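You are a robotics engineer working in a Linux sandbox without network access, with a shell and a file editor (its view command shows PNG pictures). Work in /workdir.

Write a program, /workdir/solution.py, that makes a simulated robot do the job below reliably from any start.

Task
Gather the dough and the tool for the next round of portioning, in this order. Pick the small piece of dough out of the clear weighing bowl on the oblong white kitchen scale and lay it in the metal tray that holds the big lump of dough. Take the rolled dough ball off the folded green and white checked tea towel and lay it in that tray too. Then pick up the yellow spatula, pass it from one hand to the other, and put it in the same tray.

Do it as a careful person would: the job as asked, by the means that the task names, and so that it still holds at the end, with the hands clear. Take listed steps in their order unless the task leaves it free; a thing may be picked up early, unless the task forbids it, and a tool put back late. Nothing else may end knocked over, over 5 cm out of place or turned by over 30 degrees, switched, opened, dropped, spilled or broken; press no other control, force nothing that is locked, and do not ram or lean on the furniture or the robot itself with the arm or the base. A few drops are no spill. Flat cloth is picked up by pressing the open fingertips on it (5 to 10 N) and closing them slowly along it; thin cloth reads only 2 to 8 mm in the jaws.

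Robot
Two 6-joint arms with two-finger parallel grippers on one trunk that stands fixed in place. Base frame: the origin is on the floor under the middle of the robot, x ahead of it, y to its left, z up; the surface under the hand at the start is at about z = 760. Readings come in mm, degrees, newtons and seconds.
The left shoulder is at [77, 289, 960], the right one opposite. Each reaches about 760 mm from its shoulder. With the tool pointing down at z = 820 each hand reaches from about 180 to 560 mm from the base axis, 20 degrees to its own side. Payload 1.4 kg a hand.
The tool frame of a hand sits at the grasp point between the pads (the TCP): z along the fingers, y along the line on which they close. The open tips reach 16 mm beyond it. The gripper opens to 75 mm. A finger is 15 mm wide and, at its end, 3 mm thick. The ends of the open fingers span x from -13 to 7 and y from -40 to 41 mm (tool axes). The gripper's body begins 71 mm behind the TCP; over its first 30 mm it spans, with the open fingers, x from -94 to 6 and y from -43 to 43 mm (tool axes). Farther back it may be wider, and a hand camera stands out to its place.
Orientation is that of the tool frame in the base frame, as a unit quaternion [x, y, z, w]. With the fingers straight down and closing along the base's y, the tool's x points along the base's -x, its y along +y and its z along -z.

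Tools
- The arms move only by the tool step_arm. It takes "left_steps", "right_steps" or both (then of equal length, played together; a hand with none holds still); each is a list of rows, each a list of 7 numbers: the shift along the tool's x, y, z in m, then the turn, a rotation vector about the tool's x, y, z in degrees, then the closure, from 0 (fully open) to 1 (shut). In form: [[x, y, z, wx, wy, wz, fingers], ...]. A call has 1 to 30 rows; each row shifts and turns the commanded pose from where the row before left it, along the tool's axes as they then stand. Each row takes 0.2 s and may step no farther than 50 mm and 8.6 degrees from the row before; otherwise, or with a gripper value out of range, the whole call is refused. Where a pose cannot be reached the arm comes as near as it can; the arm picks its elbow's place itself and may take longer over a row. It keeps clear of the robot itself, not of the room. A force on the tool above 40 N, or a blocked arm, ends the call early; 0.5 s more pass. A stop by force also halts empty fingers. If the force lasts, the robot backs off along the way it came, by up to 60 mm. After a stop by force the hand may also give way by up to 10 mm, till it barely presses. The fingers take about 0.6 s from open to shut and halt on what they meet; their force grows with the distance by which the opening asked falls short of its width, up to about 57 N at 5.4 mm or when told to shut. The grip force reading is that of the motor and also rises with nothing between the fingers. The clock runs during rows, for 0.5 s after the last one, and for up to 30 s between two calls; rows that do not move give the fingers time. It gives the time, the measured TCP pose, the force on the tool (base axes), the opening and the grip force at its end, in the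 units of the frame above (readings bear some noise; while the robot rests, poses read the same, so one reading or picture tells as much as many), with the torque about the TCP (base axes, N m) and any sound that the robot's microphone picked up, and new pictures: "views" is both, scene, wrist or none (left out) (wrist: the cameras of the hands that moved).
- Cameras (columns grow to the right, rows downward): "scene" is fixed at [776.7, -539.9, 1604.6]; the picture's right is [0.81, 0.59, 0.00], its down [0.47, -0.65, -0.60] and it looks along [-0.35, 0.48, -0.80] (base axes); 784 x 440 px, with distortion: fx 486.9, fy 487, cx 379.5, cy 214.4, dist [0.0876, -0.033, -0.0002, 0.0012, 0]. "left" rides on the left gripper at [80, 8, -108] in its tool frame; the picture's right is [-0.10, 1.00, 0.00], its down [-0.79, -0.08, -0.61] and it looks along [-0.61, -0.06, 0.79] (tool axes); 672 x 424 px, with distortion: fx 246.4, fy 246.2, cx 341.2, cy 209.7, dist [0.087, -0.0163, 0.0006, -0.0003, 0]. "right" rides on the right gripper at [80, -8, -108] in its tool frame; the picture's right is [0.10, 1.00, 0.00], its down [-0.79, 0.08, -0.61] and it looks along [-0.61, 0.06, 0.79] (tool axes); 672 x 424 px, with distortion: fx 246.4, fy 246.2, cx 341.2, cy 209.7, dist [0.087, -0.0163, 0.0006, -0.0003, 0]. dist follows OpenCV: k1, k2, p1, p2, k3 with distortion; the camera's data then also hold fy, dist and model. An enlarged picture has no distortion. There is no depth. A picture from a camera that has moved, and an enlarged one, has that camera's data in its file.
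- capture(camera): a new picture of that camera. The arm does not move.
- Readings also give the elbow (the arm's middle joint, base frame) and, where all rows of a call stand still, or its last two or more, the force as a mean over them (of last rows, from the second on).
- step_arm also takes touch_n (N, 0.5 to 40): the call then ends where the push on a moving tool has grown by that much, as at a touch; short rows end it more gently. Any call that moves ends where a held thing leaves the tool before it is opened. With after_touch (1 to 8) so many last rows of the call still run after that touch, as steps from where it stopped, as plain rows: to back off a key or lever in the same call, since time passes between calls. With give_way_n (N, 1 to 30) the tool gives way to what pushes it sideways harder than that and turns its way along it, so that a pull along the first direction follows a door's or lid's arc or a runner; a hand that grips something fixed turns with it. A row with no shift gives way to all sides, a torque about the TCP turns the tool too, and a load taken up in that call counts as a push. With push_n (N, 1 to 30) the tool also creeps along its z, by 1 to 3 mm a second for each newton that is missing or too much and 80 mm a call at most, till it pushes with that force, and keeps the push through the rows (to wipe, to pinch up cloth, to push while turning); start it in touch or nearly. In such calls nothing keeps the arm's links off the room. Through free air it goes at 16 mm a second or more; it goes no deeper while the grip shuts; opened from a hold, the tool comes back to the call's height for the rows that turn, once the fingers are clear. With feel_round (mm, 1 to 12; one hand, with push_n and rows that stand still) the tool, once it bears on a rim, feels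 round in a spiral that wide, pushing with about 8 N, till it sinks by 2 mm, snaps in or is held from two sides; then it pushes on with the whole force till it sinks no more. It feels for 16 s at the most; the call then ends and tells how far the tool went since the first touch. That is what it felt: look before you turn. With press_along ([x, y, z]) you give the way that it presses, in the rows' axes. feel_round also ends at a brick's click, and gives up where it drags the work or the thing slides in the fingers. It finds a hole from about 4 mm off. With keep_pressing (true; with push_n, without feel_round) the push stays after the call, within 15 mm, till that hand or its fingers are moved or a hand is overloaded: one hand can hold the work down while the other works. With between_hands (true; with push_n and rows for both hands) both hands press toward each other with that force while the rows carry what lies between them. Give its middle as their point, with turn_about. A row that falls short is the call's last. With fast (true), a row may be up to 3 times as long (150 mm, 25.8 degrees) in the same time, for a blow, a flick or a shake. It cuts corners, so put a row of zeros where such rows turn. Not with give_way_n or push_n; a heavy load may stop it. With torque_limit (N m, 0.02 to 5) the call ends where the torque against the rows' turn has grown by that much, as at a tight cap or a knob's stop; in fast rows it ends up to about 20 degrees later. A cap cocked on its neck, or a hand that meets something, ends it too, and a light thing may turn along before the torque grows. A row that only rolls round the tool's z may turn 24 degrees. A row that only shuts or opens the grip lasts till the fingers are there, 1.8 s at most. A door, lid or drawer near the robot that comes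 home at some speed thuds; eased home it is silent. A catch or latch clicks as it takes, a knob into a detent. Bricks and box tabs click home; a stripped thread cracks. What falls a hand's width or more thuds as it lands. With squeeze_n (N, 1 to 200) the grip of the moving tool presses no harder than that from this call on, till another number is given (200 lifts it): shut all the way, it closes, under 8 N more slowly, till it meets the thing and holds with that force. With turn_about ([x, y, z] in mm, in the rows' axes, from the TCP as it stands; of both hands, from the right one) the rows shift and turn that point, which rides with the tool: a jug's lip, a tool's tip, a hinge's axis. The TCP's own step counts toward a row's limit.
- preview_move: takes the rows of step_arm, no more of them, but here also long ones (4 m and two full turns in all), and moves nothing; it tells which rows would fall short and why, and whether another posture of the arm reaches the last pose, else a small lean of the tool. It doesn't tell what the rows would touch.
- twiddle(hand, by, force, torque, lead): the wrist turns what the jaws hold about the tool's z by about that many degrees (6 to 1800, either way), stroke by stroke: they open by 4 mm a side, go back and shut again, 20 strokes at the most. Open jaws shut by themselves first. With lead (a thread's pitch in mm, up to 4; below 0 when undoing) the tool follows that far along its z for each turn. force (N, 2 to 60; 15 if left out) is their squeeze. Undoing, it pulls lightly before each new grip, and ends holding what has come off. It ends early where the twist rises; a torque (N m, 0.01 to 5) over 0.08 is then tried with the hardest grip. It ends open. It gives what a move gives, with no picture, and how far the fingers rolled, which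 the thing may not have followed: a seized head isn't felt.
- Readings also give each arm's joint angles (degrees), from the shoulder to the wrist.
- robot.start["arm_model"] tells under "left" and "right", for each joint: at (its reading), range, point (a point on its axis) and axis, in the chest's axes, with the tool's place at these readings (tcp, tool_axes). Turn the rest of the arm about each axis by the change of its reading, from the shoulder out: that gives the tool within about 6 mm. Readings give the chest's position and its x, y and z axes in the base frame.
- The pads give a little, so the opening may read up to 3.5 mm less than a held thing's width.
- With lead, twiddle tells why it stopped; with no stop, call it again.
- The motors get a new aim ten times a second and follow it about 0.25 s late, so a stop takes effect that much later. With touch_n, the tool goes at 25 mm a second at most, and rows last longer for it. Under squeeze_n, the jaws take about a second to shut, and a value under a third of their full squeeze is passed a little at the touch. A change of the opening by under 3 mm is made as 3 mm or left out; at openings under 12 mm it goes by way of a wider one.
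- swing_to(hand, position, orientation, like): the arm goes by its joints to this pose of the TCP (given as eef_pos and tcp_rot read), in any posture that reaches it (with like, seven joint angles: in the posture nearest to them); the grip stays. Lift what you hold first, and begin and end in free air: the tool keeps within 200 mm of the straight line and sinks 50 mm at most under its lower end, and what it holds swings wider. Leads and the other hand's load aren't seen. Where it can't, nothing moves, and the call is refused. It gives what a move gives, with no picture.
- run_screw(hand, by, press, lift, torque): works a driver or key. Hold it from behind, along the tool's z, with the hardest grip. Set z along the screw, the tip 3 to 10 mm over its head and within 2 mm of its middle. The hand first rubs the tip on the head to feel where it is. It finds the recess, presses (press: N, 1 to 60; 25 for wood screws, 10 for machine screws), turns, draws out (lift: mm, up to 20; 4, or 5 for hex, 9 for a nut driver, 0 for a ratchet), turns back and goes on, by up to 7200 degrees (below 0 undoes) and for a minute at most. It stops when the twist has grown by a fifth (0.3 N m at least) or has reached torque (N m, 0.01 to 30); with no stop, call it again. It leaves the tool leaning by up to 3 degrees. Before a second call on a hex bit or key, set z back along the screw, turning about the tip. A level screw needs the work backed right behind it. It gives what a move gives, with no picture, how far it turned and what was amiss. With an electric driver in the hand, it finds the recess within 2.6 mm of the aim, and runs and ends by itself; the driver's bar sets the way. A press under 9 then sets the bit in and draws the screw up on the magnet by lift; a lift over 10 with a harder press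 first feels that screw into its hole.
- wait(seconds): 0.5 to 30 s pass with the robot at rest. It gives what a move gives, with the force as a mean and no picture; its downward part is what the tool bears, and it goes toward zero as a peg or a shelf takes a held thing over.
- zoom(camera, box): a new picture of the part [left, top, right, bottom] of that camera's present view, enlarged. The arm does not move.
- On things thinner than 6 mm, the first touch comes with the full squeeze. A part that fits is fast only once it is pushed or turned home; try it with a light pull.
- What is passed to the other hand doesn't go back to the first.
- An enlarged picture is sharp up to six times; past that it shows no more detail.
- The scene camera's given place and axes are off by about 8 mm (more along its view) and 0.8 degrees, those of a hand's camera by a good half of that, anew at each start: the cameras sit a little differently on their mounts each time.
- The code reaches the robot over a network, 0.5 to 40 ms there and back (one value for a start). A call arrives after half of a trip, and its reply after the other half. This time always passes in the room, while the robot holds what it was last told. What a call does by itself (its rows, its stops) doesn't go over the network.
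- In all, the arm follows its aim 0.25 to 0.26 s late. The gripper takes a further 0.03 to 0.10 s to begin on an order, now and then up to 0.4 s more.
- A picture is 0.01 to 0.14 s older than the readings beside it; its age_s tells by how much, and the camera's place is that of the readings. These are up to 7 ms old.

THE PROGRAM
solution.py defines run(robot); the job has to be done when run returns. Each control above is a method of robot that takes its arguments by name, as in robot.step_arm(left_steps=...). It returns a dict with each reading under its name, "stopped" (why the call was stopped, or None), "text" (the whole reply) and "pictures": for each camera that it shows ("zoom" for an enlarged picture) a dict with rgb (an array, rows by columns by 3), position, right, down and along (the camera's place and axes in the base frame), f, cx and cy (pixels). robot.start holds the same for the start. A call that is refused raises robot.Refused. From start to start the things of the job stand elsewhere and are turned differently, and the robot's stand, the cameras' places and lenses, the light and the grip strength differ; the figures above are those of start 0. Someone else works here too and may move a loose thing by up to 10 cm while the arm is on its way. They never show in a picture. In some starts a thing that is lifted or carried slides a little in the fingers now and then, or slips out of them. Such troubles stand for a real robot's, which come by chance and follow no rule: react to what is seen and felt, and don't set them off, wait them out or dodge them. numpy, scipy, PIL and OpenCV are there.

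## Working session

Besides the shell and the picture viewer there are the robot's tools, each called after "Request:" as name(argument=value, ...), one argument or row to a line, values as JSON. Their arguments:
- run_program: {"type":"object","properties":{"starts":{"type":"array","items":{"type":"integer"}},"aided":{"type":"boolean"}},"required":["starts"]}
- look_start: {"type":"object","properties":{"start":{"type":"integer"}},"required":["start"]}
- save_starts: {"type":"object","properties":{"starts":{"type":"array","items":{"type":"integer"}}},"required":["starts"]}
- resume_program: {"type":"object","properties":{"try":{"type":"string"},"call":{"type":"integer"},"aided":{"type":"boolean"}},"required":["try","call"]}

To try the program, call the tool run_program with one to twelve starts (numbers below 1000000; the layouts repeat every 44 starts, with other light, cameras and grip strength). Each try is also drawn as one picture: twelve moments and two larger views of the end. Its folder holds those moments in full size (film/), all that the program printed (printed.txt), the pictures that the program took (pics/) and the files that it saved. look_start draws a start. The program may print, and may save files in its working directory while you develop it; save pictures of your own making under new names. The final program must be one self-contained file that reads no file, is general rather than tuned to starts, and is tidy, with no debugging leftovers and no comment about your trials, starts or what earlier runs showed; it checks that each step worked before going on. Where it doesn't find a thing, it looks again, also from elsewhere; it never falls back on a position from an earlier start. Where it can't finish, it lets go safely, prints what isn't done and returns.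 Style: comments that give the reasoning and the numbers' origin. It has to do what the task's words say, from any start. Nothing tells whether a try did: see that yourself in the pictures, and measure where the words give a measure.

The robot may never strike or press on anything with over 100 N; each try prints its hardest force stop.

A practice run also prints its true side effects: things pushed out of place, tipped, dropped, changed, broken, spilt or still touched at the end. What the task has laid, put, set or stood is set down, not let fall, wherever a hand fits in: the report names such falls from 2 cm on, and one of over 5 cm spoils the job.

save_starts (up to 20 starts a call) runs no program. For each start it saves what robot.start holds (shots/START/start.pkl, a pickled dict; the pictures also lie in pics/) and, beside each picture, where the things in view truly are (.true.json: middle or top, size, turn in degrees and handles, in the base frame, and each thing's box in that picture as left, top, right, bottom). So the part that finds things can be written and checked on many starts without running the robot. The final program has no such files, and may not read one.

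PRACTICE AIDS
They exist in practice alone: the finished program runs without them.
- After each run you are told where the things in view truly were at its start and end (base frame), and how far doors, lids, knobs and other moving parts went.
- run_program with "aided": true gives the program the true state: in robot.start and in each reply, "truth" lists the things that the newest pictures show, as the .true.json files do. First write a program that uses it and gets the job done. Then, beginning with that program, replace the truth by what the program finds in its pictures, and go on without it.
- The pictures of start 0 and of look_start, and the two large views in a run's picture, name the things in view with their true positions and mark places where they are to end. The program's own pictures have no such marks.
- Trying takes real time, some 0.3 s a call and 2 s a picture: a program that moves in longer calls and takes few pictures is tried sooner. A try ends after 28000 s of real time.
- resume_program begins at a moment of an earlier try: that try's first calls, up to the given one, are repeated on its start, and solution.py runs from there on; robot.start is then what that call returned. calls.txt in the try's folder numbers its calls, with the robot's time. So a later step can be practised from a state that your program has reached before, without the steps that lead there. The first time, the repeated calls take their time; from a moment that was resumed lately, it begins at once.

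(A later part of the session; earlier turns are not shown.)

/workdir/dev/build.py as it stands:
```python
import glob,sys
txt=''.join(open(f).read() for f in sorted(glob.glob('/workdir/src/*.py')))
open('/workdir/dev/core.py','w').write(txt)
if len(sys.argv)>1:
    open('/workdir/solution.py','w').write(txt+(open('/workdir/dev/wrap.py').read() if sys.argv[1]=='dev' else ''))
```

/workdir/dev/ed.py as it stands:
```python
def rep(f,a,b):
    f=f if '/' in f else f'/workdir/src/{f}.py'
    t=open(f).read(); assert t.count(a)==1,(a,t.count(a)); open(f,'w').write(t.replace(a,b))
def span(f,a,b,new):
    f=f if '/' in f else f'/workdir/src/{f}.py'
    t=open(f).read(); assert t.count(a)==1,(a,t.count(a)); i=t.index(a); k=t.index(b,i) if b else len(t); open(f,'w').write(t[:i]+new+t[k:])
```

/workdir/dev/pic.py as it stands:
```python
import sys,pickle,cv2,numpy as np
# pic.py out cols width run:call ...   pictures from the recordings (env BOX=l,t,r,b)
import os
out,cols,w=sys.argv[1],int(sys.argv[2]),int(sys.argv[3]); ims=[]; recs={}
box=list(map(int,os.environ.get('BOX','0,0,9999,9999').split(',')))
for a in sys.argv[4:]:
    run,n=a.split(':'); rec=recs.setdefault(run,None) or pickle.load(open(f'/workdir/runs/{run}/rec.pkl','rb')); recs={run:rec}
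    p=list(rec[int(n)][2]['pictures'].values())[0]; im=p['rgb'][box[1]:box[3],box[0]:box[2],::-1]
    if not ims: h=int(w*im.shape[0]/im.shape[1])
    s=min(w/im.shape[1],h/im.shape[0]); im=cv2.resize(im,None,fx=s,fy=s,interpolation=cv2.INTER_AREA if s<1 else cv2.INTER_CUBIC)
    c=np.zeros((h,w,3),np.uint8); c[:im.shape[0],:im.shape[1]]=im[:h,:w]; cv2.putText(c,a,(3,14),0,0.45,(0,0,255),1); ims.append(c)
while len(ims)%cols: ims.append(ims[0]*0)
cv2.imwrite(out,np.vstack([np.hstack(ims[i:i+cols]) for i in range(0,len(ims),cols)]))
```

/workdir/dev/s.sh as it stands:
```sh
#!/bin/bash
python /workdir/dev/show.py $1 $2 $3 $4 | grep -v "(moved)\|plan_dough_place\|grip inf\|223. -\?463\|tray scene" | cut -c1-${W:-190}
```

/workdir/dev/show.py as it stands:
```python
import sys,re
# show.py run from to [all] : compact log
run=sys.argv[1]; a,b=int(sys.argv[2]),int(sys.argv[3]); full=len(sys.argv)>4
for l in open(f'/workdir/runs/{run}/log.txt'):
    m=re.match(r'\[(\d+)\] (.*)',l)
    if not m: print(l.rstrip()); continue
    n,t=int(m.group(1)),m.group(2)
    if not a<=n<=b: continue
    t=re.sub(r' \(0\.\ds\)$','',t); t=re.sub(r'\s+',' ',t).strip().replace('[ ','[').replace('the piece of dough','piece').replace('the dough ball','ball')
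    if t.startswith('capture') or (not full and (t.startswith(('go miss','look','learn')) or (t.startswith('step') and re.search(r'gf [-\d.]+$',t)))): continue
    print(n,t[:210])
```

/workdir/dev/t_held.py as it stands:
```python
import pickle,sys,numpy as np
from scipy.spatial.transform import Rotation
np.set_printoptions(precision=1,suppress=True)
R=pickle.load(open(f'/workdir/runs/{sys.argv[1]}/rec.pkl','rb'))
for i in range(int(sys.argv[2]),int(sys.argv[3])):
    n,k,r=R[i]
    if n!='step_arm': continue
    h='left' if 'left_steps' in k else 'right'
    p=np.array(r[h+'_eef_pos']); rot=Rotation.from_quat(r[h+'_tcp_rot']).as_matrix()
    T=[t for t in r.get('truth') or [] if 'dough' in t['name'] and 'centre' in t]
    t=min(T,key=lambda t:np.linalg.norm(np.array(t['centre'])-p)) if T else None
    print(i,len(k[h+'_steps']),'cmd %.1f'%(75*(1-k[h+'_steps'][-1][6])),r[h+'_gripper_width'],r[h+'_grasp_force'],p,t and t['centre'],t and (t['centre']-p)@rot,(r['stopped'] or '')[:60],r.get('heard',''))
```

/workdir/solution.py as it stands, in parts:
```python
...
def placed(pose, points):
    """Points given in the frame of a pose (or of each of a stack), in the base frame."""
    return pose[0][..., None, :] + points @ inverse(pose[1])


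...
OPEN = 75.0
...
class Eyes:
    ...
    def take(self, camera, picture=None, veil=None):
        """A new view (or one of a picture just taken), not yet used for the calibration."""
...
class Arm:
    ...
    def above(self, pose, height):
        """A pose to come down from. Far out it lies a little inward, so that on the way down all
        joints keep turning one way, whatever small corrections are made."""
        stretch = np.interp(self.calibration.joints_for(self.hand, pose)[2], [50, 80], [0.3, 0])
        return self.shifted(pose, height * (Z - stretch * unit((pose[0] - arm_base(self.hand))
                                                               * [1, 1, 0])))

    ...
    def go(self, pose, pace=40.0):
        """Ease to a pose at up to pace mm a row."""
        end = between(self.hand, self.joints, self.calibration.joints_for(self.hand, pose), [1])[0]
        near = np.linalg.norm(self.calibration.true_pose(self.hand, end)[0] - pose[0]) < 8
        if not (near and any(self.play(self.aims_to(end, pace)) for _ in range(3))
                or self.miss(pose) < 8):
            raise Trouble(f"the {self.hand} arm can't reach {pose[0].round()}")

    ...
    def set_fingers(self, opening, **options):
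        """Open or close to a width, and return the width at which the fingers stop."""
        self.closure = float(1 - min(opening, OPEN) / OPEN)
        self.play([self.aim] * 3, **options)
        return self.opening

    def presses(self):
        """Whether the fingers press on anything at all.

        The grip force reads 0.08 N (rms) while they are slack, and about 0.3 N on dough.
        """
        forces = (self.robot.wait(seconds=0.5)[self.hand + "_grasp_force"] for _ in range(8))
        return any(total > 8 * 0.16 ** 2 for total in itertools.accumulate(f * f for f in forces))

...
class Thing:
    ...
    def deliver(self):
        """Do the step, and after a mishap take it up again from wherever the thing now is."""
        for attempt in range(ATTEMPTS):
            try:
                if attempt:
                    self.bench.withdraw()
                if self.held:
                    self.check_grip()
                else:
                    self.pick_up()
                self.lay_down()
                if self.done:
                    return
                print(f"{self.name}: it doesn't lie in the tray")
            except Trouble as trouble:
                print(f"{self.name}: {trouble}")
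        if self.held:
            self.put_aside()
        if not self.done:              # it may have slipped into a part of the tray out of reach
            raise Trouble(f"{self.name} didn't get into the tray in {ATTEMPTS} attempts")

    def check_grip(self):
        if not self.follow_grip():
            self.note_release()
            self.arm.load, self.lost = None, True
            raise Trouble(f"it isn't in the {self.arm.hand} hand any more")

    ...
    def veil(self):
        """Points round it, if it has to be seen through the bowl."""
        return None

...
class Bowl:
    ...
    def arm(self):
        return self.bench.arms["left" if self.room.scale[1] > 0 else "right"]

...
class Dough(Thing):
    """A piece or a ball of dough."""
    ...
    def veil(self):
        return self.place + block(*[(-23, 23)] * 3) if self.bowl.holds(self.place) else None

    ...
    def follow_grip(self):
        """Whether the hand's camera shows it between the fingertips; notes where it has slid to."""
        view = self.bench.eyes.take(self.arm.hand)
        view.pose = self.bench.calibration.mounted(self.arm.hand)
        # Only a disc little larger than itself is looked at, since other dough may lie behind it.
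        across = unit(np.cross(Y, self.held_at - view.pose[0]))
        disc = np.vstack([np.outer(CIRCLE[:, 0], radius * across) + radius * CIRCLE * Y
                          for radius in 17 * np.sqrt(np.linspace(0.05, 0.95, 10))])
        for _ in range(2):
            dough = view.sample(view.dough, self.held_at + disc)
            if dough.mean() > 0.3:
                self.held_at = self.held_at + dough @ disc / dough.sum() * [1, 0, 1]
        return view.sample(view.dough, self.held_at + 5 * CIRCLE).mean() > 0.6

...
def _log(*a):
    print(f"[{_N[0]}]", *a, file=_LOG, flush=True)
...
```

View /workdir/dev/m1.png

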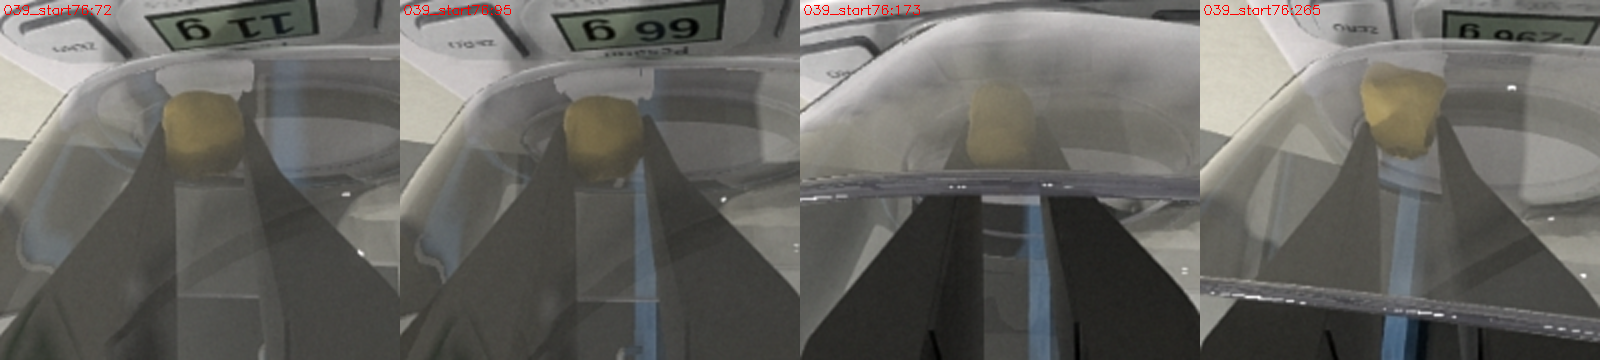

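```bash
cd /workdir; BOX=240,120,440,300 python dev/pic.py dev/m1.png 4 400 039_start83:48 039_start83:50 039_start83:69 039_start83:91 039_start83:112 039_start83:114 039_start83:141 039_start83:180; grep -h "plan_dough_grip.*open\|settle\|stopped" runs/039_start83/log.txt | grep -v "left" | cut -c1-150 | uniq | head -32; python dev/t_held.py 039_start83 33 49;  python dev/t_held.py 039_start83 64 70
```

```text
[23] plan_dough_grip 0.0 right [ 284.  -691.8  822.5] tilt 0 q [-60.  59.  53.  69.  -1.  -8.] radius 13.0 focus [0. 0. 0.] crowd 0.0 open 40 (0.1s)
[25] plan_dough_grip 0.4 right [ 285.1 -691.1  822.3] tilt 9 q [-58.  47.  73.  55.   6.  50.] radius 12.1 focus [-15.7   0.4   0. ] crowd 0.0 open 38
[35] settle right miss [-1.8  1.1  0.1] rot [ 0.1  0.5 -0.1] (0.0s)
[56] plan_dough_grip 0.5 right [ 286.5 -692.7  822.2] tilt 12 q [-59.  46.  75.  52.   8.  51.] radius 12.1 focus [-15.7   0.4   0. ] crowd 0.0 open 3
[58] plan_dough_grip 0.4 right [ 287.7 -692.9  822.3] tilt 9 q [-58.  48.  72.  55.   5.  45.] radius 9.6 focus [-21.3   2.6   0. ] crowd 0.0 open 33 
[66] settle right miss [-1.1  0.4 -0.8] rot [ 0.2  0.2 -0.4] (0.0s)
[77] plan_dough_grip 0.4 right [ 286.7 -691.   822.3] tilt 9 q [-58.  47.  73.  54.   5.  45.] radius 9.6 focus [-21.3   2.6   0. ] crowd 0.0 open 33 
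[79] plan_dough_grip 0.3 right [ 288.  -691.1  822.4] tilt 6 q [-57.  50.  68.  58.   3.  40.] radius 8.3 focus [-26.6   5.8   0. ] crowd 0.0 open 31 
[88] settle right miss [-1.1  1.1 -0.3] rot [ 0.4  0.4 -0.1] (0.0s)
[99] plan_dough_grip 0.3 right [ 287.3 -690.5  822.4] tilt 6 q [-57.  50.  69.  58.   3.  40.] radius 8.3 focus [-26.6   5.8   0. ] crowd 0.0 open 31 
[101] plan_dough_grip 0.4 right [ 288.  -689.4  822.3] tilt 9 q [-58.  47.  73.  54.   6.  45.] radius 8.2 focus [-27.    5.6   0. ] crowd 0.0 open 31
[109] settle right miss [-0.6  0.4  1.6] rot [ 0.3  0.3 -0.1] (0.0s)
[120] settle right miss [ 0.6 -0.7 -0. ] rot [-0.2  0.1  0.2] (0.0s)
[125] plan_dough_grip 5.2 right [ 175.8 -431.4  795. ] tilt 0 q [-40.   7. 147.  28.  -1.  29.] radius 13.0 focus [0. 0. 0.] crowd 0.0 open 40 (0.6s)
[127] plan_dough_grip 5.3 right [ 177.6 -432.5  795.3] tilt 0 q [-41.   7. 146.  29.  -1.  25.] radius 14.2 focus [ 4.9 -3.1  0. ] crowd 0.0 open 43 (
[137] settle right miss [-1.2  0.6  1.9] rot [ 0.1  0.4 -0.3] (0.0s)
[146] plan_dough_grip 5.3 right [ 177.4 -432.4  795. ] tilt 0 q [-41.   7. 146.  29.  -1.  25.] radius 14.2 focus [ 4.9 -3.1  0. ] crowd 0.0 open 43 (
[148] plan_dough_grip 5.0 right [ 185.8 -434.4  795.1] tilt 27 q [-35.  34. 122.  53.  -9.  13.] radius 14.2 focus [ 4.7 -2.5  0. ] crowd 1.6 open 42 
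[158] settle right miss [-2.3  1.2  3.1] rot [0.5 1.  0.1] (0.0s)
[164] plan_dough_grip 4.7 right [ 184.4 -438.3  793.9] tilt 27 q [-42.  35. 119.  55.  -5.   4.] radius 14.2 focus [ 4.7 -2.5  0. ] crowd 1.3 open 42 
[166] plan_dough_grip 4.3 right [ 185.2 -432.8  795.1] tilt 27 q [-28.  31. 126.  49. -14.  24.] radius 13.9 focus [-7.2  2.3  0. ] crowd 0.6 open 42 
[176] settle right miss [ 1.4 -0.3  2.3] rot [-0.1  0.3  0.3] (0.0s)
[188] settle right miss [1.  0.3 1.6] rot [ 0.1 -0.1  0.1] (0.0s)
[216] settle right miss [ 1.9 -0.4  1.8] rot [ 0.3 -0.1 -0.2] (0.0s)
[218] settle right miss [ 2.  -0.7  1.3] rot [-0.1 -0.3 -0.2] (0.0s)
[220] settle right miss [-0.2 -0.6 -0.8] rot [-0.1 -0.1  0.1] (0.0s)
[236] settle right miss [-2.3  0.2  4.6] rot [-0.6  0.4  0.2] (0.0s)
33 9 cmd 38.2 37.9 0.1 [ 283.3 -687.6  822.3] [288.0, -692.0, 812.0] [-3.9 -3.9 10.8]  
34 4 cmd 38.2 37.9 0.2 [ 284.4 -687.1  821.7] [289.0, -692.0, 812.0] [-4.  -4.3 10.3]  
35 4 cmd 38.2 37.9 0.1 [ 283.2 -688.1  822.2] [289.0, -692.0, 812.0] [-5.  -3.1 10.9]  
36 4 cmd 24.1 24.0 0.2 [ 284.6 -689.9  822.4] [289.0, -692.0, 812.0] [-3.3 -1.5 10.9]  
37 4 cmd 19.6 19.9 0.1 [ 286.1 -690.6  822.2] [289.0, -692.0, 813.0] [-1.8 -1.   9.5]  
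46 4 cmd 16.4 16.9 0.3 [ 285.9 -690.3  822.1] [289.0, -693.0, 813.0] [-2.1 -2.3  9.5]  
64 9 cmd 33.3 32.9 0.0 [ 285.3 -683.5  850.1] [289.0, -692.0, 813.0] [-0.6 -7.8 37.4]  
66 10 cmd 33.3 32.9 0.1 [ 285.  -687.6  822.1] [289.0, -692.0, 813.0] [-3.7 -3.4  9.6]  
67 4 cmd 19.2 19.1 1.3 [ 285.1 -688.2  822. ] [289.0, -692.0, 813.0] [-3.4 -2.8  9.5]  
68 4 cmd 14.7 15.1 0.0 [ 285.1 -688.1  822.1] [289.0, -691.0, 814.0] [-3.3 -2.   8.6]  
```

View /workdir/dev/m1.png

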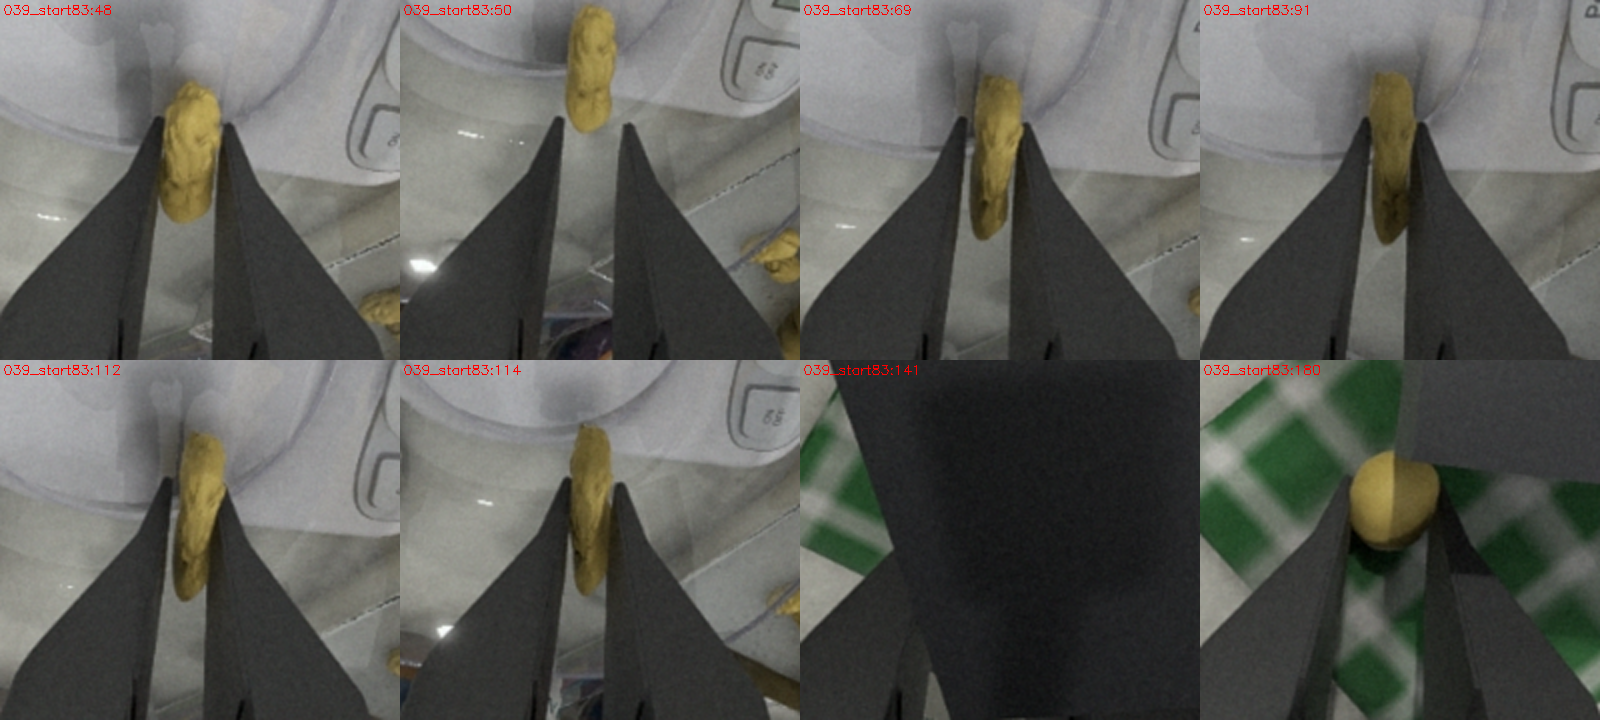

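```bash
cd /workdir; sed -n 28,70p dev/x_grip.py; grep -h DATA runs/03[2-5]_*/log.txt | cut -c1-150 | head -70; cat runs/033_start76/printed.txt | cut -c1-900 | head
```

```text
            bench.move(arm, arm.above(pose, 65)); arm.open(opening)
            view = bench.eyes.look(arm.hand)
            arm.go(arm.above(pose, 28), pace=12)
            view = bench.eyes.look(arm.hand)
            m = cal.marks[np.linalg.norm(cal.marks - m, axis=1).argmin()].copy()
            pose = arm.shifted((m + off, pose[1]))
            arm.settle(pose)
            o = []
            def note(): o.append("%.1f/%.1f" % (arm.opening, gf(arm)))
            def inhand(): return (truth(arm.pose[0]) - arm.pose[0]) @ arm.pose[1]
            h0 = inhand()
            if v == "W":
                for w in (30.5, 26, 21.5): arm.set_fingers(w, squeeze_n=200)
                note()
                if arm.opening > 21.85: arm.set_fingers(arm.opening - 3); note()
                arm.closure = 1 - arm.opening / OPEN
            elif v[0] == "F":
                arm.set_fingers(29, squeeze_n=200)
                arm.set_fingers(float(v[2:]), squeeze_n=float(v[1])); note()
            elif v == "S":
                arm.set_fingers(29, squeeze_n=200)
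                arm.set_fingers(0, squeeze_n=1); note()
                arm.closure = 1 - arm.opening / OPEN
            arm.go(arm.above(arm.pose, 45), pace=10); note(); h1 = inhand()
            top = arm.pose
            side = unit(np.cross(Z, top[0] - arm_base(arm.hand)))
            for s in (60, -60, 0):
                arm.go(arm.shifted(top, s * side), pace=30)
            note(); robot.wait(seconds=5); h2 = inhand()
            print(v, *o, "slid %.0f %.0f" % (np.linalg.norm(h1 - h0), np.linalg.norm(h2 - h0)), end=" | ")
            arm.settle((pose[0] + 3 * Z, pose[1]), within=3)
            arm.set_fingers(40, squeeze_n=200)
            arm.go(arm.above(arm.pose, 60), pace=20)
        except Trouble as t:
            print("T", str(t)[:40], end=" | ")
VARIANTS = ["W", "F121", "S"]
a 307.1 27.6 0.2 [1. 0. 7.] None | c 308.4 23.8 1.1 [0. 1. 7.] None | still 309.6 23.8 0.6 [0. 1. 7.] None | still 310.7 23.8 0.8 [0. 1. 7.] None | still 311.9 23.8 0.9 [0. 1. 7.] None | wait 322.4 15.0 0.7 [1. 1. 6.] None | up 323.9 11.2 0.9 [1. 1. 7.] None | up 324.8 11.2 0.9 [-0.  1.  7.] None | up 325.7 11.2 1.1 [1. 1. 8.] None | up 326.7 11.2 0.6 [1. 1. 8.] None | up 327.6 11.2 1.3 [1. 1. 7.] None | side 330.4 11.2 0.8 [1. 1. 6.] None | side 333.1 11.2 0.7 [1. 1. 6.] None | wait 343.6 11.2 0.7 [1. 1. 6.] None | 
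```

```bash
cd /workdir; for r in runs/03[2-6]_*; do echo "== $r"; cut -c1-1100 $r/printed.txt | head -3; done; grep -h DATA runs/036_start76/log.txt | cut -c1-150 | head -20
```

```text
== runs/032_start76
a 307.1 27.6 0.2 [1. 0. 7.] None | c 308.4 23.8 1.1 [0. 1. 7.] None | c 309.6 23.8 0.6 [0. 1. 7.] None | c 310.7 23.8 0.8 [0. 1. 7.] None | c 311.9 23.8 0.9 [0. 1. 7.] None | up 314.4 12.9 0.6 [1. 1. 8.] None | side 317.2 8.4 2.3 [1. 1. 7.] None | side 319.9 8.0 1.0 [1. 1. 7.] None | side 322.6 8.0 1.1 [1. 1. 7.] None | wait 333.2 8.0 1.2 [1. 1. 7.] None | 
== runs/033_start76
a 307.1 27.6 0.2 [1. 0. 7.] None | c 308.4 23.8 1.1 [0. 1. 7.] None | still 309.6 23.8 0.6 [0. 1. 7.] None | still 310.7 23.8 0.8 [0. 1. 7.] None | still 311.9 23.8 0.9 [0. 1. 7.] None | wait 322.4 15.0 0.7 [1. 1. 6.] None | up 323.9 11.2 0.9 [1. 1. 7.] None | up 324.8 11.2 0.9 [-0.  1.  7.] None | up 325.7 11.2 1.1 [1. 1. 8.] None | up 326.7 11.2 0.6 [1. 1. 8.] None | up 327.6 11.2 1.3 [1. 1. 7.] None | side 330.4 11.2 0.8 [1. 1. 6.] None | side 333.1 11.2 0.7 [1. 1. 6.] None | wait 343.6 11.2 0.7 [1. 1. 6.] None | 
== runs/034_start76
a 307.1 27.6 0.2 [1. 0. 7.] | c 308.4 23.8 1.1 [0. 1. 7.] | up 310.3 16.8 0.7 [0. 2. 7.] | up 311.2 16.8 0.3 [-1.  1.  9.] | up 312.2 16.8 0.2 [-0.  2.  8.] | up 313.1 16.8 0.0 [0. 1. 9.] | up 314.1 16.8 0.5 [-0.  1.  8.] | side 316.8 16.8 0.4 [1. 1. 7.] | side 319.6 16.8 0.6 [1. 1. 7.] | wait 330.1 16.8 0.2 [1. 0. 7.] | side 332.8 16.8 0.5 [1. 1. 7.] | side 335.6 16.8 0.0 [1. 1. 7.] | wait 346.1 16.8 0.3 [1. 1. 7.] | side 348.9 16.8 0.0 [1. 1. 8.] | side 351.6 16.8 0.4 [1. 1. 8.] | wait 362.1 16.8 0.3 [1. 1. 7.] | 
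== runs/035_start34
W 21.3/0.0 21.3/0.0 21.3/0.1 slid 48 50 | S 3.8/9.9 5.2/3.9 5.2/3.8 slid 3 1 | W 21.0/0.1 21.0/0.3 21.0/0.3 slid 1 2 | F121 19.2/0.7 19.2/0.2 19.2/0.3 slid 2 3 | S 13.6/1.0 13.6/0.7 13.6/0.6 slid 4 5 | W 21.3/0.1 21.3/0.1 21.3/0.0 slid 43 43 | F121 20.6/0.1 20.6/0.1 20.6/0.3 slid 1 1 | 
== runs/035_start76
W 22.0/0.1 19.2/0.0 19.2/0.3 19.2/0.0 slid 1 2 | F121 20.3/0.4 20.3/0.0 20.3/0.1 slid 2 1 | S 14.0/1.1 13.6/0.8 13.6/1.0 slid 2 3 | W 22.0/0.0 19.9/0.2 19.9/0.0 19.9/0.1 slid 7 7 | S 15.4/1.3 15.4/0.5 15.4/0.4 slid 2 1 | W 21.3/0.8 21.3/0.2 21.3/0.5 slid 1 1 | F121 19.2/0.0 19.2/0.0 19.2/0.3 slid 1 1 | S 14.0/1.1 13.6/0.0 13.6/0.8 slid 2 2 | W 21.7/0.5 21.7/0.7 21.7/0.0 slid 2 1 | F121 18.9/0.3 18.9/0.0 19.2/0.0 slid 47 47 | 
== runs/035_start83
W 21.1/0.1 21.1/0.1 21.1/0.1 slid 23 24 | S 13.7/1.8 13.5/0.5 13.5/0.1 slid 3 3 | W 21.6/0.4 21.4/0.1 21.4/0.1 slid 2 2 | F121 19.6/0.0 18.8/0.1 18.8/0.1 slid 46 43 | S 12.3/0.7 12.2/0.7 12.2/0.3 slid 3 4 | W 21.3/0.2 21.3/0.4 21.3/0.5 slid 3 5 | 
== runs/036_start34
== runs/036_start76
[41] DATA 23.0 23.4 23.8 [0.0, 0.1, 0.0, 0.1, 0.0, 0.1, 0.1, 0.2] [0.0, 0.1, 0.2, 0.0, 0.0, 0.0] 29 29
[63] DATA 20.0 19.9 19.9 [0.5, 0.5, 0.1, 0.4, 0.2, 0.4, 0.0, 0.1] [0.5, 0.0, 0.4, 0.0, 0.0, 0.1] 2 2
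[84] DATA 17.0 16.8 16.8 [0.8, 0.5, 0.6, 0.6, 0.9, 0.4, 0.6, 0.8] [0.5, 0.0, 0.6, 0.2, 0.3, 0.1] 1 1
[112] DATA 23.0 22.8 22.8 [0.2, 0.2, 0.5, 0.0, 0.0, 0.2, 0.5, 0.3] [0.3, 0.2, 0.4, 0.2, 0.0, 0.2] 2 1
[134] DATA 20.0 19.6 19.6 [0.7, 0.8, 1.2, 0.8, 1.1, 0.5, 0.6, 0.4] [0.0, 0.1, 0.7, 0.1, 0.0, 0.5] 1 1
[155] DATA 17.0 16.8 16.8 [0.2, 0.0, 0.1, 0.1, 0.0, 0.0, 0.1, 0.1] [0.0, 0.0, 0.0, 0.1, 0.0, 0.2] 29 29
[182] DATA 23.0 23.1 23.1 [0.4, 0.0, 0.1, 0.1, 0.0, 0.1, 0.5, 0.0] [0.1, 0.0, 0.1, 0.3, 0.3, 0.5] 2 2
[203] DATA 20.0 19.9 19.9 [0.2, 0.2, 0.5, 0.1, 0.1, 0.5, 0.1, 0.7] [0.1, 0.3, 0.1, 0.1, 0.4, 0.4] 1 1
[225] DATA 17.0 17.1 17.1 [0.3, 0.3, 0.1, 0.5, 0.5, 0.1, 0.5, 0.9] [0.1, 0.7, 0.2, 0.3, 0.6, 0.2] 1 0
[255] DATA 23.0 23.1 23.1 [0.1, 0.0, 0.3, 0.1, 0.1, 0.2, 0.4, 0.0] [0.1, 0.3, 0.1, 0.0, 0.1, 0.1] 3 2
[274] DATA 20.0 21.3 21.3 [0.1, 0.0, 0.1, 0.0, 0.1, 0.1, 0.1, 0.0] [0.2, 0.0, 0.2, 0.1, 0.1, 0.0] 31 31
[295] DATA 17.0 17.1 17.1 [0.5, 0.2, 0.1, 0.4, 0.3, 0.1, 0.3, 0.0] [0.5, 0.1, 0.2, 0.5, 0.0, 0.2] 1 1
[323] DATA 23.0 23.4 23.4 [0.3, 0.4, 0.2, 0.1, 0.5, 0.3, 0.2, 0.1] [0.1, 0.2, 0.3, 0.3, 0.1, 0.3] 1 1
[342] DATA 20.0 20.3 20.3 [0.1, 0.0, 0.1, 0.1, 0.1, 0.0, 0.0, 0.1] [0.0, 0.1, 0.1, 0.1, 0.0, 0.1] 35 35
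[368] DATA 23.0 23.4 23.4 [0.0, 0.1, 0.1, 0.1, 0.0, 0.0, 0.0, 0.0] [0.0, 0.0, 0.0, 0.0, 0.1, 0.1] 5 5
[389] DATA 20.0 20.6 20.3 [0.1, 0.4, 0.1, 0.1, 0.0, 0.5, 0.5, 0.5] [0.4, 0.2, 0.3, 0.7, 0.6, 0.1] 2 1
[408] DATA 17.0 17.8 17.8 [0.2, 0.1, 0.0, 0.0, 0.1, 0.0, 0.1, 0.1] [0.1, 0.1, 0.1, 0.1, 0.1, 0.1] 25 25
[434] DATA 23.0 22.8 22.8 [0.4, 0.1, 0.5, 0.2, 0.3, 0.3, 0.0, 0.3] [0.0, 0.5, 0.1, 0.5, 0.1, 0.3] 3 2
[455] DATA 20.0 19.9 19.9 [0.2, 0.0, 0.2, 0.0, 0.2, 0.2, 0.4, 0.2] [0.1, 0.3, 0.4, 0.3, 0.4, 0.1] 2 2
[476] DATA 17.0 17.1 17.1 [0.0, 0.0, 0.1, 0.0, 0.1, 0.0, 0.0, 0.1] [0.1, 0.1, 0.1, 0.1, 0.1, 0.0] 4 5
```

```bash
cd /workdir; grep -n "stopped" -B12 -A3 runs/039_start83/log.txt | cut -c1-170; python dev/t_held.py 039_start83 157 163
```

```text
379-[154]    step r 9 rows -> [ 179.9 -429.1  819.5] F [-0.9 -0.5  1.7] w 42.6 gf 0.1 
380-[154] go       miss [-1.   2.3 -0.7] (0.0s)
381-[155]    capture right
382-[155] spot the dough ball right True mark 31 used True [ 178.  -434.1  784.3] err [ 1.  -3.1 -1.7] size 13.7 slim 1.11 (0.0s)
383-[156]    step r 10 rows -> [ 180.1 -431.   797.6] F [-1.4  1.4  4.5] w 42.4 gf 0.0 
384-[156] go       miss [-2.   1.2  3.5] (0.0s)
385-[157]    step r 5 rows -> [ 179.7 -431.   797.4] F [ 2.9 -0.4  5.4] w 42.4 gf 0.0 
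386-[157] go       miss [-2.3  1.1  3.4] (0.0s)
387-[158]    step r 5 rows -> [ 179.9 -431.2  797.3] F [-1.4  1.5  6.2] w 42.4 gf 0.0 
388-[158] go       miss [-2.3  1.2  3.1] (0.0s)
389-[158] settle right miss [-2.3  1.2  3.1] rot [0.5 1.  0.1] (0.0s)
390-[159]    step r 4 rows -> [ 179.2 -432.4  797.3] F [ 0.8 -0.2  5.8] w 28.9 gf 1.9 
391:[160]    step r 4 rows -> [ 177.6 -431.1  799.8] F [ 0.6 -0.6  0.1] w 25.1 gf 0.0 stopped in row 4 (right hand): the held thing left the tool; the commanded pose is n
392-[161]    step r 4 rows -> [ 177.8 -431.1  799.6] F [ 1.1 -0.4  0.3] w 36.0 gf 0.1 
393-[162]    step r 8 rows -> [ 193.  -436.   819.9] F [-0.1 -0.5 -2.9] w 36.0 gf 0.0 
394-[162] go       miss [ 3.  -0.7 -1.2] (0.0s)
157 5 cmd 42.4 42.4 0.0 [ 179.7 -431.   797.4] [176.0, -431.0, 786.0] [-2.7 -0.9 11.6]  
158 5 cmd 42.4 42.4 0.0 [ 179.9 -431.2  797.3] [176.0, -431.0, 786.0] [-2.5 -0.8 11.7]  
159 4 cmd 28.3 28.9 1.9 [ 179.2 -432.4  797.3] [176.0, -430.0, 786.0] [-2.4  1.6 11.6]  
160 4 cmd 23.8 25.1 0.0 [ 177.6 -431.1  799.8] [176.0, -431.0, 786.0] [-5.9  0.  12.6] stopped in row 4 (right hand): the held thing left the tool; 
161 4 cmd 36.0 36.0 0.1 [ 177.8 -431.1  799.6] [176.0, -430.0, 786.0] [-5.3  0.9 12.7]  
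162 8 cmd 36.0 36.0 0.0 [ 193.  -436.   819.9] [176.0, -430.0, 786.0] [-1.6  1.3 38.3]  
```

```bash
cd /workdir/dev; python - <<'EOF'
from ed import *
span('i_job','''        self.check_grip()
        low, gripped_at''','''        view.pose = self.bench.calibration.mounted''','''        seen, gripped_at = self.follow_grip(), self.held_at        # the beam may be in the way
        arm.go(arm.above(arm.pose, 45), pace=10)
        self.check_grip()
        if seen and np.linalg.norm(self.held_at - gripped_at) > 4:     # it would slide on, and fall
            arm.set_fingers(0, squeeze_n=1)

    def close_on(self, arm, chord):
        """Grip it by width, since even the least squeeze there is, 1 N, slowly flattens it.

        The fingers close in steps, as a quick move dents it deeper than they end up. They aim for
        a dent of 4.5 mm, allowing for a piece held askew to turn and get narrower. The squeeze is
        the last resort, because under 12 mm a further step would open the fingers first.
        """
        for width in np.arange(1.5 * self.radius + 0.25 * chord - 4.5, chord + 4, 4.5)[::-1]:
            arm.set_fingers(max(width, 13), squeeze_n=200)
        while not arm.presses():
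            if arm.opening < 16:
                arm.set_fingers(0, squeeze_n=1)
                return
            arm.set_fingers(arm.opening - 3.5)
        arm.closure = 1 - arm.opening / OPEN   # or what is left of the way is later made as 3 mm

    def follow_grip(self):
        """Whether the hand's camera shows it between the fingertips; notes where it has slid to."""
        self.place = placed(self.arm.pose, self.held_at[None])[0]
        view = self.bench.eyes.take(self.arm.hand, veil=self.veil())
''')
EOF
cd ..; python dev/build.py dev; cat > dev/x_squeeze.py <<'EOF'


_close = Dough.close_on
def _weak(s, arm, chord):
    _close(s, arm, chord)
    s._force = True
_fg = Dough.follow_grip
_CNT = {}
def _fg2(s):
    r = _fg(s); n = _CNT[s.name] = _CNT.get(s.name, 0) + 1
    if n == 2 and r:
        _log("SQUEEZE", s.arm.set_fingers(0, squeeze_n=1))
    return r
Dough.follow_grip = _fg2
EOF
cat dev/x_squeeze.py >> solution.py
```

```text
(no output)
```

Request:
run_program(
  starts=[76,83,26,27],
  aided=true,
)

```text
start 76: the program ran to its end; ended at 374 s after 168 calls; force stops 0; side effects: spatula was dragged, not carried; picture: runs/040_start76/film.png
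truly, at the start (base frame, mm): dough piece middle [763.0, 218.0, 812.0]; work tray top [558.0, 373.0, 763.0], turned -41.0 degrees; dough ball middle [502.0, 106.0, 786.0]; spatula middle [247.0, 198.0, 763.0], turned 50.0 degrees; work tray middle [558.0, 373.0, 774.0], turned -41.0 degrees; dough ball middle [330.0, 468.0, 773.0]; dough ball middle [407.0, 474.0, 774.0]; dough ball middle [366.0, 499.0, 774.0]; dough ball middle [329.0, 535.0, 772.0]; dough ball middle [438.0, 510.0, 773.0]; dough ball middle [393.0, 532.0, 772.0]; dough piece middle [510.0, 410.0, 770.0]; dough ball middle [299.0, 566.0, 774.0]; tray of dough balls middle [311.0, 560.0, 774.0], turned -42.0 degrees; dough ball middle [361.0, 568.0, 773.0]; folded tea towel middle [467.0, 106.0, 768.0], turned -45.0 degrees
truly, at the end (base frame, mm): dough piece middle [558.0, 243.0, 769.0]; work tray top [558.0, 373.0, 763.0], turned -41.0 degrees; dough ball middle [460.0, 395.0, 778.0]; spatula middle [175.0, 195.0, 763.0], turned 53.0 degrees; work tray middle [558.0, 373.0, 774.0], turned -41.0 degrees; dough ball middle [330.0, 468.0, 773.0]; dough ball middle [299.0, 566.0, 774.0]; dough ball middle [329.0, 535.0, 772.0]; dough ball middle [263.0, 603.0, 773.0]; tray of dough balls middle [311.0, 560.0, 774.0], turned -42.0 degrees; dough ball middle [366.0, 499.0, 774.0]; dough ball middle [224.0, 625.0, 774.0]; dough ball middle [318.0, 605.0, 773.0]; dough ball middle [361.0, 568.0, 773.0]; dough ball middle [285.0, 630.0, 772.0]; dough ball middle [393.0, 532.0, 772.0]
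truly, parts that move: scale zero button slides from 0 (shut) to 2 (open) mm: -0 at the start, -0 to -0 on the way, -0 at the end; scale power button slides from 0 (shut) to 2 (open) mm: -0 at the start, -0 to -0 on the way, -0 at the end; round scale power button slides from 0 (shut) to 2 (open) mm: -0 at the start, -0 to -0 on the way, -0 at the end; round scale tare button slides from 0 (shut) to 2 (open) mm: -0 at the start, -0 to -0 on the way, -0 at the end
the spatula: it has been moved
the spatula: the hands can't both pass the spatula on and reach the tray with it
the spatula: the hands can't both pass the spatula on and reach the tray with it
the spatula: the hands can't both pass the spatula on and reach the tray with it
the spatula: the hands can't both pass the spatula on and reach the tray with it
the spatula: the hands can't both pass the spatula on and reach the tray with it
the spatula: the hands can't both pass the spatula on and reach the tray with it
the spatula: the hands can't both pass the spatula on and reach the tray with it
Stopped: the spatula didn't get into the tray in 8 attempts. Still to be put in the tray: the spatula.

start 83: the program ran to its end; ended at 484 s after 261 calls; force stops 0; side effects: none; picture: runs/040_start83/film.png
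truly, at the start (base frame, mm): dough piece middle [288.0, -692.0, 812.0]; work tray top [443.0, -487.0, 763.0], turned -131.0 degrees; dough ball middle [177.0, -431.0, 786.0]; spatula middle [310.0, -154.0, 763.0], turned -45.0 degrees; work tray middle [443.0, -487.0, 774.0], turned -131.0 degrees; folded tea towel middle [177.0, -396.0, 768.0], turned -135.0 degrees; dough piece middle [480.0, -440.0, 770.0]; dough ball middle [538.0, -259.0, 773.0]; dough ball middle [545.0, -337.0, 774.0]; dough piece middle [439.0, -504.0, 773.0]; dough ball middle [570.0, -295.0, 774.0]; dough piece middle [432.0, -539.0, 771.0]; dough piece middle [457.0, -528.0, 772.0]; scale zero button middle [215.0, -609.0, 787.0], slid to -0.0 (shut 0.0, open 2.0); dough ball middle [580.0, -367.0, 773.0]; scale power button middle [302.0, -622.0, 787.0], slid to -0.0 (shut 0.0, open 2.0)
truly, at the end (base frame, mm): dough piece middle [317.0, -474.0, 772.0]; work tray top [444.0, -487.0, 763.0], turned -131.0 degrees; dough ball middle [434.0, -357.0, 773.0]; spatula middle [373.0, -476.0, 766.0], turned -102.0 degrees; work tray middle [444.0, -487.0, 774.0], turned -131.0 degrees; folded tea towel middle [176.0, -395.0, 768.0], turned -135.0 degrees; scale zero button middle [215.0, -609.0, 787.0], slid to -0.0 (shut 0.0, open 2.0); scale power button middle [302.0, -622.0, 787.0], slid to -0.0 (shut 0.0, open 2.0); weighing bowl middle [243.0, -707.0, 833.0], turned 171.0 degrees; kitchen scale middle [248.0, -677.0, 780.0], turned 171.0 degrees; dough piece middle [439.0, -504.0, 773.0]; dough piece middle [433.0, -539.0, 771.0]; dough piece middle [457.0, -528.0, 772.0]; dough piece middle [448.0, -577.0, 770.0]; dough piece middle [481.0, -440.0, 770.0]; dough piece middle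 [470.0, -562.0, 771.0]
truly, parts that move: scale zero button slides from 0 (shut) to 2 (open) mm: -0 at the start, -0 to -0 on the way, -0 at the end; scale power button slides from 0 (shut) to 2 (open) mm: -0 at the start, -0 to -0 on the way, -0 at the end; round scale tare button slides from 0 (shut) to 2 (open) mm: -0 at the start, -0 to -0 on the way, -0 at the end; round scale power button slides from 0 (shut) to 2 (open) mm: -0 at the start, -0 to -0 on the way, -0 at the end
the dough ball: it isn't in the right hand any more
the dough ball: it isn't in the right hand any more
the dough ball: it isn't in the right hand any more
the dough ball: it isn't in the right hand any more
the spatula: it has been moved

start 26: the program ran to its end; ended at 321 s after 148 calls; force stops 0; side effects: none; picture: runs/040_start26/film.png
truly, at the start (base frame, mm): dough piece middle [643.0, -336.0, 812.0]; work tray top [608.0, -81.0, 763.0], turned -86.0 degrees; dough ball middle [380.0, -230.0, 786.0]; spatula middle [232.0, 36.0, 763.0], turned 45.0 degrees; work tray middle [608.0, -81.0, 774.0], turned -86.0 degrees; folded tea towel middle [355.0, -205.0, 768.0], turned -90.0 degrees; scale zero button middle [532.0, -328.0, 787.0], slid to -0.0 (shut 0.0, open 2.0); dough ball middle [514.0, 148.0, 773.0]; scale power button middle [604.0, -277.0, 787.0], slid to -0.0 (shut 0.0, open 2.0); dough piece middle [617.0, -97.0, 773.0]; weighing bowl middle [622.0, -378.0, 833.0], turned -144.0 degrees; dough ball middle [561.0, 145.0, 774.0]; kitchen scale middle [604.0, -354.0, 780.0], turned -144.0 degrees; dough ball middle [574.0, 97.0, 774.0]; dough piece middle [637.0, -125.0, 771.0]; dough ball middle [561.0, 195.0, 772.0]
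truly, at the end (base frame, mm): dough piece middle [548.0, -147.0, 770.0]; work tray top [608.0, -81.0, 763.0], turned -86.0 degrees; dough ball middle [569.0, 7.0, 770.0]; spatula middle [504.0, -53.0, 766.0], turned -90.0 degrees; work tray middle [608.0, -81.0, 774.0], turned -86.0 degrees; folded tea towel middle [355.0, -205.0, 768.0], turned -90.0 degrees; scale zero button middle [532.0, -328.0, 787.0], slid to -0.0 (shut 0.0, open 2.0); weighing bowl middle [622.0, -377.0, 833.0], turned -143.0 degrees
truly, parts that move: scale zero button slides from 0 (shut) to 2 (open) mm: -0 at the start, -0 to -0 on the way, -0 at the end; scale power button slides from 0 (shut) to 2 (open) mm: -0 at the start, -0 to -0 on the way, -0 at the end; round scale tare button slides from 0 (shut) to 2 (open) mm: -0 at the start, -0 to -0 on the way, -0 at the end; round scale power button slides from 0 (shut) to 2 (open) mm: -0 at the start, -0 to -0 on the way, -0 at the end
the spatula: it has been moved

start 27: the program ran to its end; ended at 323 s after 167 calls; force stops 0; side effects: none; picture: runs/040_start27/film.png
truly, at the start (base frame, mm): dough piece middle [643.0, -336.0, 812.0]; work tray top [608.0, -81.0, 763.0], turned -86.0 degrees; dough ball middle [380.0, -230.0, 786.0]; spatula middle [250.0, 83.0, 763.0], turned -110.0 degrees; work tray middle [608.0, -81.0, 774.0], turned -86.0 degrees; folded tea towel middle [355.0, -205.0, 768.0], turned -90.0 degrees; dough ball middle [514.0, 147.0, 773.0]; dough ball middle [574.0, 97.0, 774.0]; dough ball middle [562.0, 144.0, 774.0]; scale zero button middle [532.0, -329.0, 787.0], slid to -0.0 (shut 0.0, open 2.0); dough ball middle [561.0, 195.0, 772.0]; dough piece middle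 [601.0, -21.0, 770.0]; scale power button middle [604.0, -277.0, 787.0], slid to -0.0 (shut 0.0, open 2.0); dough ball middle [561.0, 239.0, 774.0]; dough ball middle [604.0, 148.0, 772.0]; tray of dough balls middle [566.0, 225.0, 774.0], turned -87.0 degrees
truly, at the end (base frame, mm): dough piece middle [559.0, -155.0, 768.0]; work tray top [608.0, -81.0, 763.0], turned -86.0 degrees; dough ball middle [575.0, -78.0, 768.0]; spatula middle [516.0, -59.0, 766.0], turned 93.0 degrees; work tray middle [608.0, -81.0, 774.0], turned -86.0 degrees; folded tea towel middle [354.0, -204.0, 768.0], turned -90.0 degrees; scale zero button middle [532.0, -329.0, 787.0], slid to -0.0 (shut 0.0, open 2.0); dough ball middle [550.0, 334.0, 774.0]
truly, parts that move: scale zero button slides from 0 (shut) to 2 (open) mm: -0 at the start, -0 to -0 on the way, -0 at the end; scale power button slides from 0 (shut) to 2 (open) mm: -0 at the start, -0 to -0 on the way, -0 at the end; round scale power button slides from 0 (shut) to 2 (open) mm: -0 at the start, -0 to -0 on the way, -0 at the end; round scale tare button slides from 0 (shut) to 2 (open) mm: -0 at the start, -0 to -0 on the way, -0 at the end
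```

```bash
cd /workdir; sed -n 1,60p src/d_find.py | grep -n "SPATULA" -A3 | head -50; grep -n "SPATULA" src/d_find.py; dev/s.sh 040_start76 128 150 | head -40; echo; grep -h "follow_grip\|presses\|SQUEEZE" runs/040_start83/log.txt | grep -v "grip \[" | cut -c1-90
```

```text
15:SPATULA_LEVEL = TABLE + 3.5            # the handle is 7 thick and 11.6 wide
16:SPATULA_ENDS = np.array([[-91.5, 0, -2.0], [77.5, 0, 0]])     # blade's tip, ring's middle
17:SPATULA = np.vstack([block((-91, -17), (-20, 20), (-3.5, 0)), block((-17, 65), (-6, 6), (-3.5, 3.5)),
18-                     block((65, 91), (-12, 12), (-3.5, 3.5))])
19-
20-
15:SPATULA_LEVEL = TABLE + 3.5            # the handle is 7 thick and 11.6 wide
16:SPATULA_ENDS = np.array([[-91.5, 0, -2.0], [77.5, 0, 0]])     # blade's tip, ring's middle
17:SPATULA = np.vstack([block((-91, -17), (-20, 20), (-3.5, 0)), block((-17, 65), (-6, 6), (-3.5, 3.5)),
77:def find_spatula(view, level=SPATULA_LEVEL, play=(1, 1, 20, 30, 30, 3)):
128 withdraw
129 spot scene True [180.7 197.5 763.6] yaw 52.0 x.z -0.00 y.z 0.00 err [5.7 2.5 0.6] true yaw 53.0
129 withdraw
130 spot scene True [180.9 197.5 763.6] yaw 52.1 x.z -0.00 y.z 0.00 err [5.9 2.5 0.6] true yaw 53.0
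130 withdraw
131 spot scene True [180.9 197.5 763.6] yaw 52.1 x.z -0.00 y.z 0.00 err [5.9 2.5 0.6] true yaw 53.0
131 withdraw
132 spot scene True [180.9 197.5 763.6] yaw 52.0 x.z -0.00 y.z 0.00 err [5.9 2.5 0.6] true yaw 53.0
132 withdraw
133 spot scene True [181. 197.5 763.6] yaw 52.1 x.z -0.00 y.z 0.00 err [6. 2.5 0.6] true yaw 53.0
133 withdraw
134 spot scene True [181. 197.5 763.6] yaw 52.1 x.z -0.00 y.z 0.00 err [6. 2.5 0.6] true yaw 53.0
134 withdraw
135 spot scene True [181. 197.6 763.6] yaw 52.0 x.z -0.00 y.z 0.00 err [6. 2.6 0.6] true yaw 53.0
135 withdraw
136 fit bowl scene reach 100 -> [753.8 178.6 158. ] 0.58 [('weighing bowl', [749.0, 177.0, 833.0], -21.0)]
136 plan_stroke left [663.1 125.4 860.1] tilt 42 q [-22. 60. 51. 27. 12. -25.] from [753.8 178.6 158. ] to [750.8 179.6 96.8] goal [780.3 174.5 81.5]
137 travel left [652.3 109.5 900.8] tilt 42 q [-24. 57. 46. 35. 13. -23.] miss [2. -0.5 0.6]
139 settle left miss [-2.8 0.9 -2.2] rot [-0.1 0.2 0.2]
141 fit bowl scene reach 30 -> [749.8 177.6 163.5] 0.50 [('weighing bowl', [744.0, 175.0, 833.0], -16.0)]

[37] presses True 20.1 (0.0s)
[38] follow_grip True [-2.6  0.   8.9] err [ 2.8 -1.4  1.3] (0.1s)
[40] follow_grip True [-2.8  0.   8.8] err [ 3.6 -1.3  2.4] (0.1s)
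[41] SQUEEZE 12.4
[46] follow_grip True [-1.  0. 10.] err [ 1.  -2.7  2.2] (0.1s)
[75] presses False 23.8 (0.0s)
[79] presses True 19.9 (0.0s)
[80] follow_grip True [-1.   0.  12.2] err [ 4.9 -3.1 -0.4] (0.1s)
[82] follow_grip True [ 2.7  0.  14.7] err [ 1.3 -0.4 37.8] (0.1s)
[83] SQUEEZE 0.0
[89] follow_grip False [ 2.7  0.  14.7] err [-41.3 -34.1  45.9] (0.1s)
[109] presses True 21.4 (0.0s)
[110] follow_grip True [-3.8 -0.  10.4] err [ 8.1 -4.1  0.2] (0.1s)
[112] follow_grip False [-3.8 -0.  10.4] err [ 9.3 -3.7 41. ] (0.1s)
[132] presses True 20.2 (0.0s)
[133] follow_grip True [-3.2  0.  10.3] err [ 8.3 -5.   0.5] (0.1s)
[135] follow_grip False [-3.2  0.  10.3] err [ 9.9 -5.2 40.6] (0.1s)
[153] presses True 20.2 (0.0s)
[154] follow_grip True [-2.5  0.  10.3] err [ 9.  -4.6  0.5] (0.1s)
[156] follow_grip False [-2.5  0.  10.3] err [11.  -4.9 43.8] (0.1s)
[181] presses False 19.9 (0.0s)
[183] presses True 16.2 (0.0s)
[184] follow_grip True [-2.7  0.  10. ] err [ 9.6 -5.4  0.2] (0.1s)
[186] follow_grip True [ 0.3  0.  12.2] err [ 4.9 -3.7 -0.2] (0.1s)
[191] follow_grip True [ 0.4  0.  12.3] err [ 6.  -2.1  0.1] (0.1s)
```

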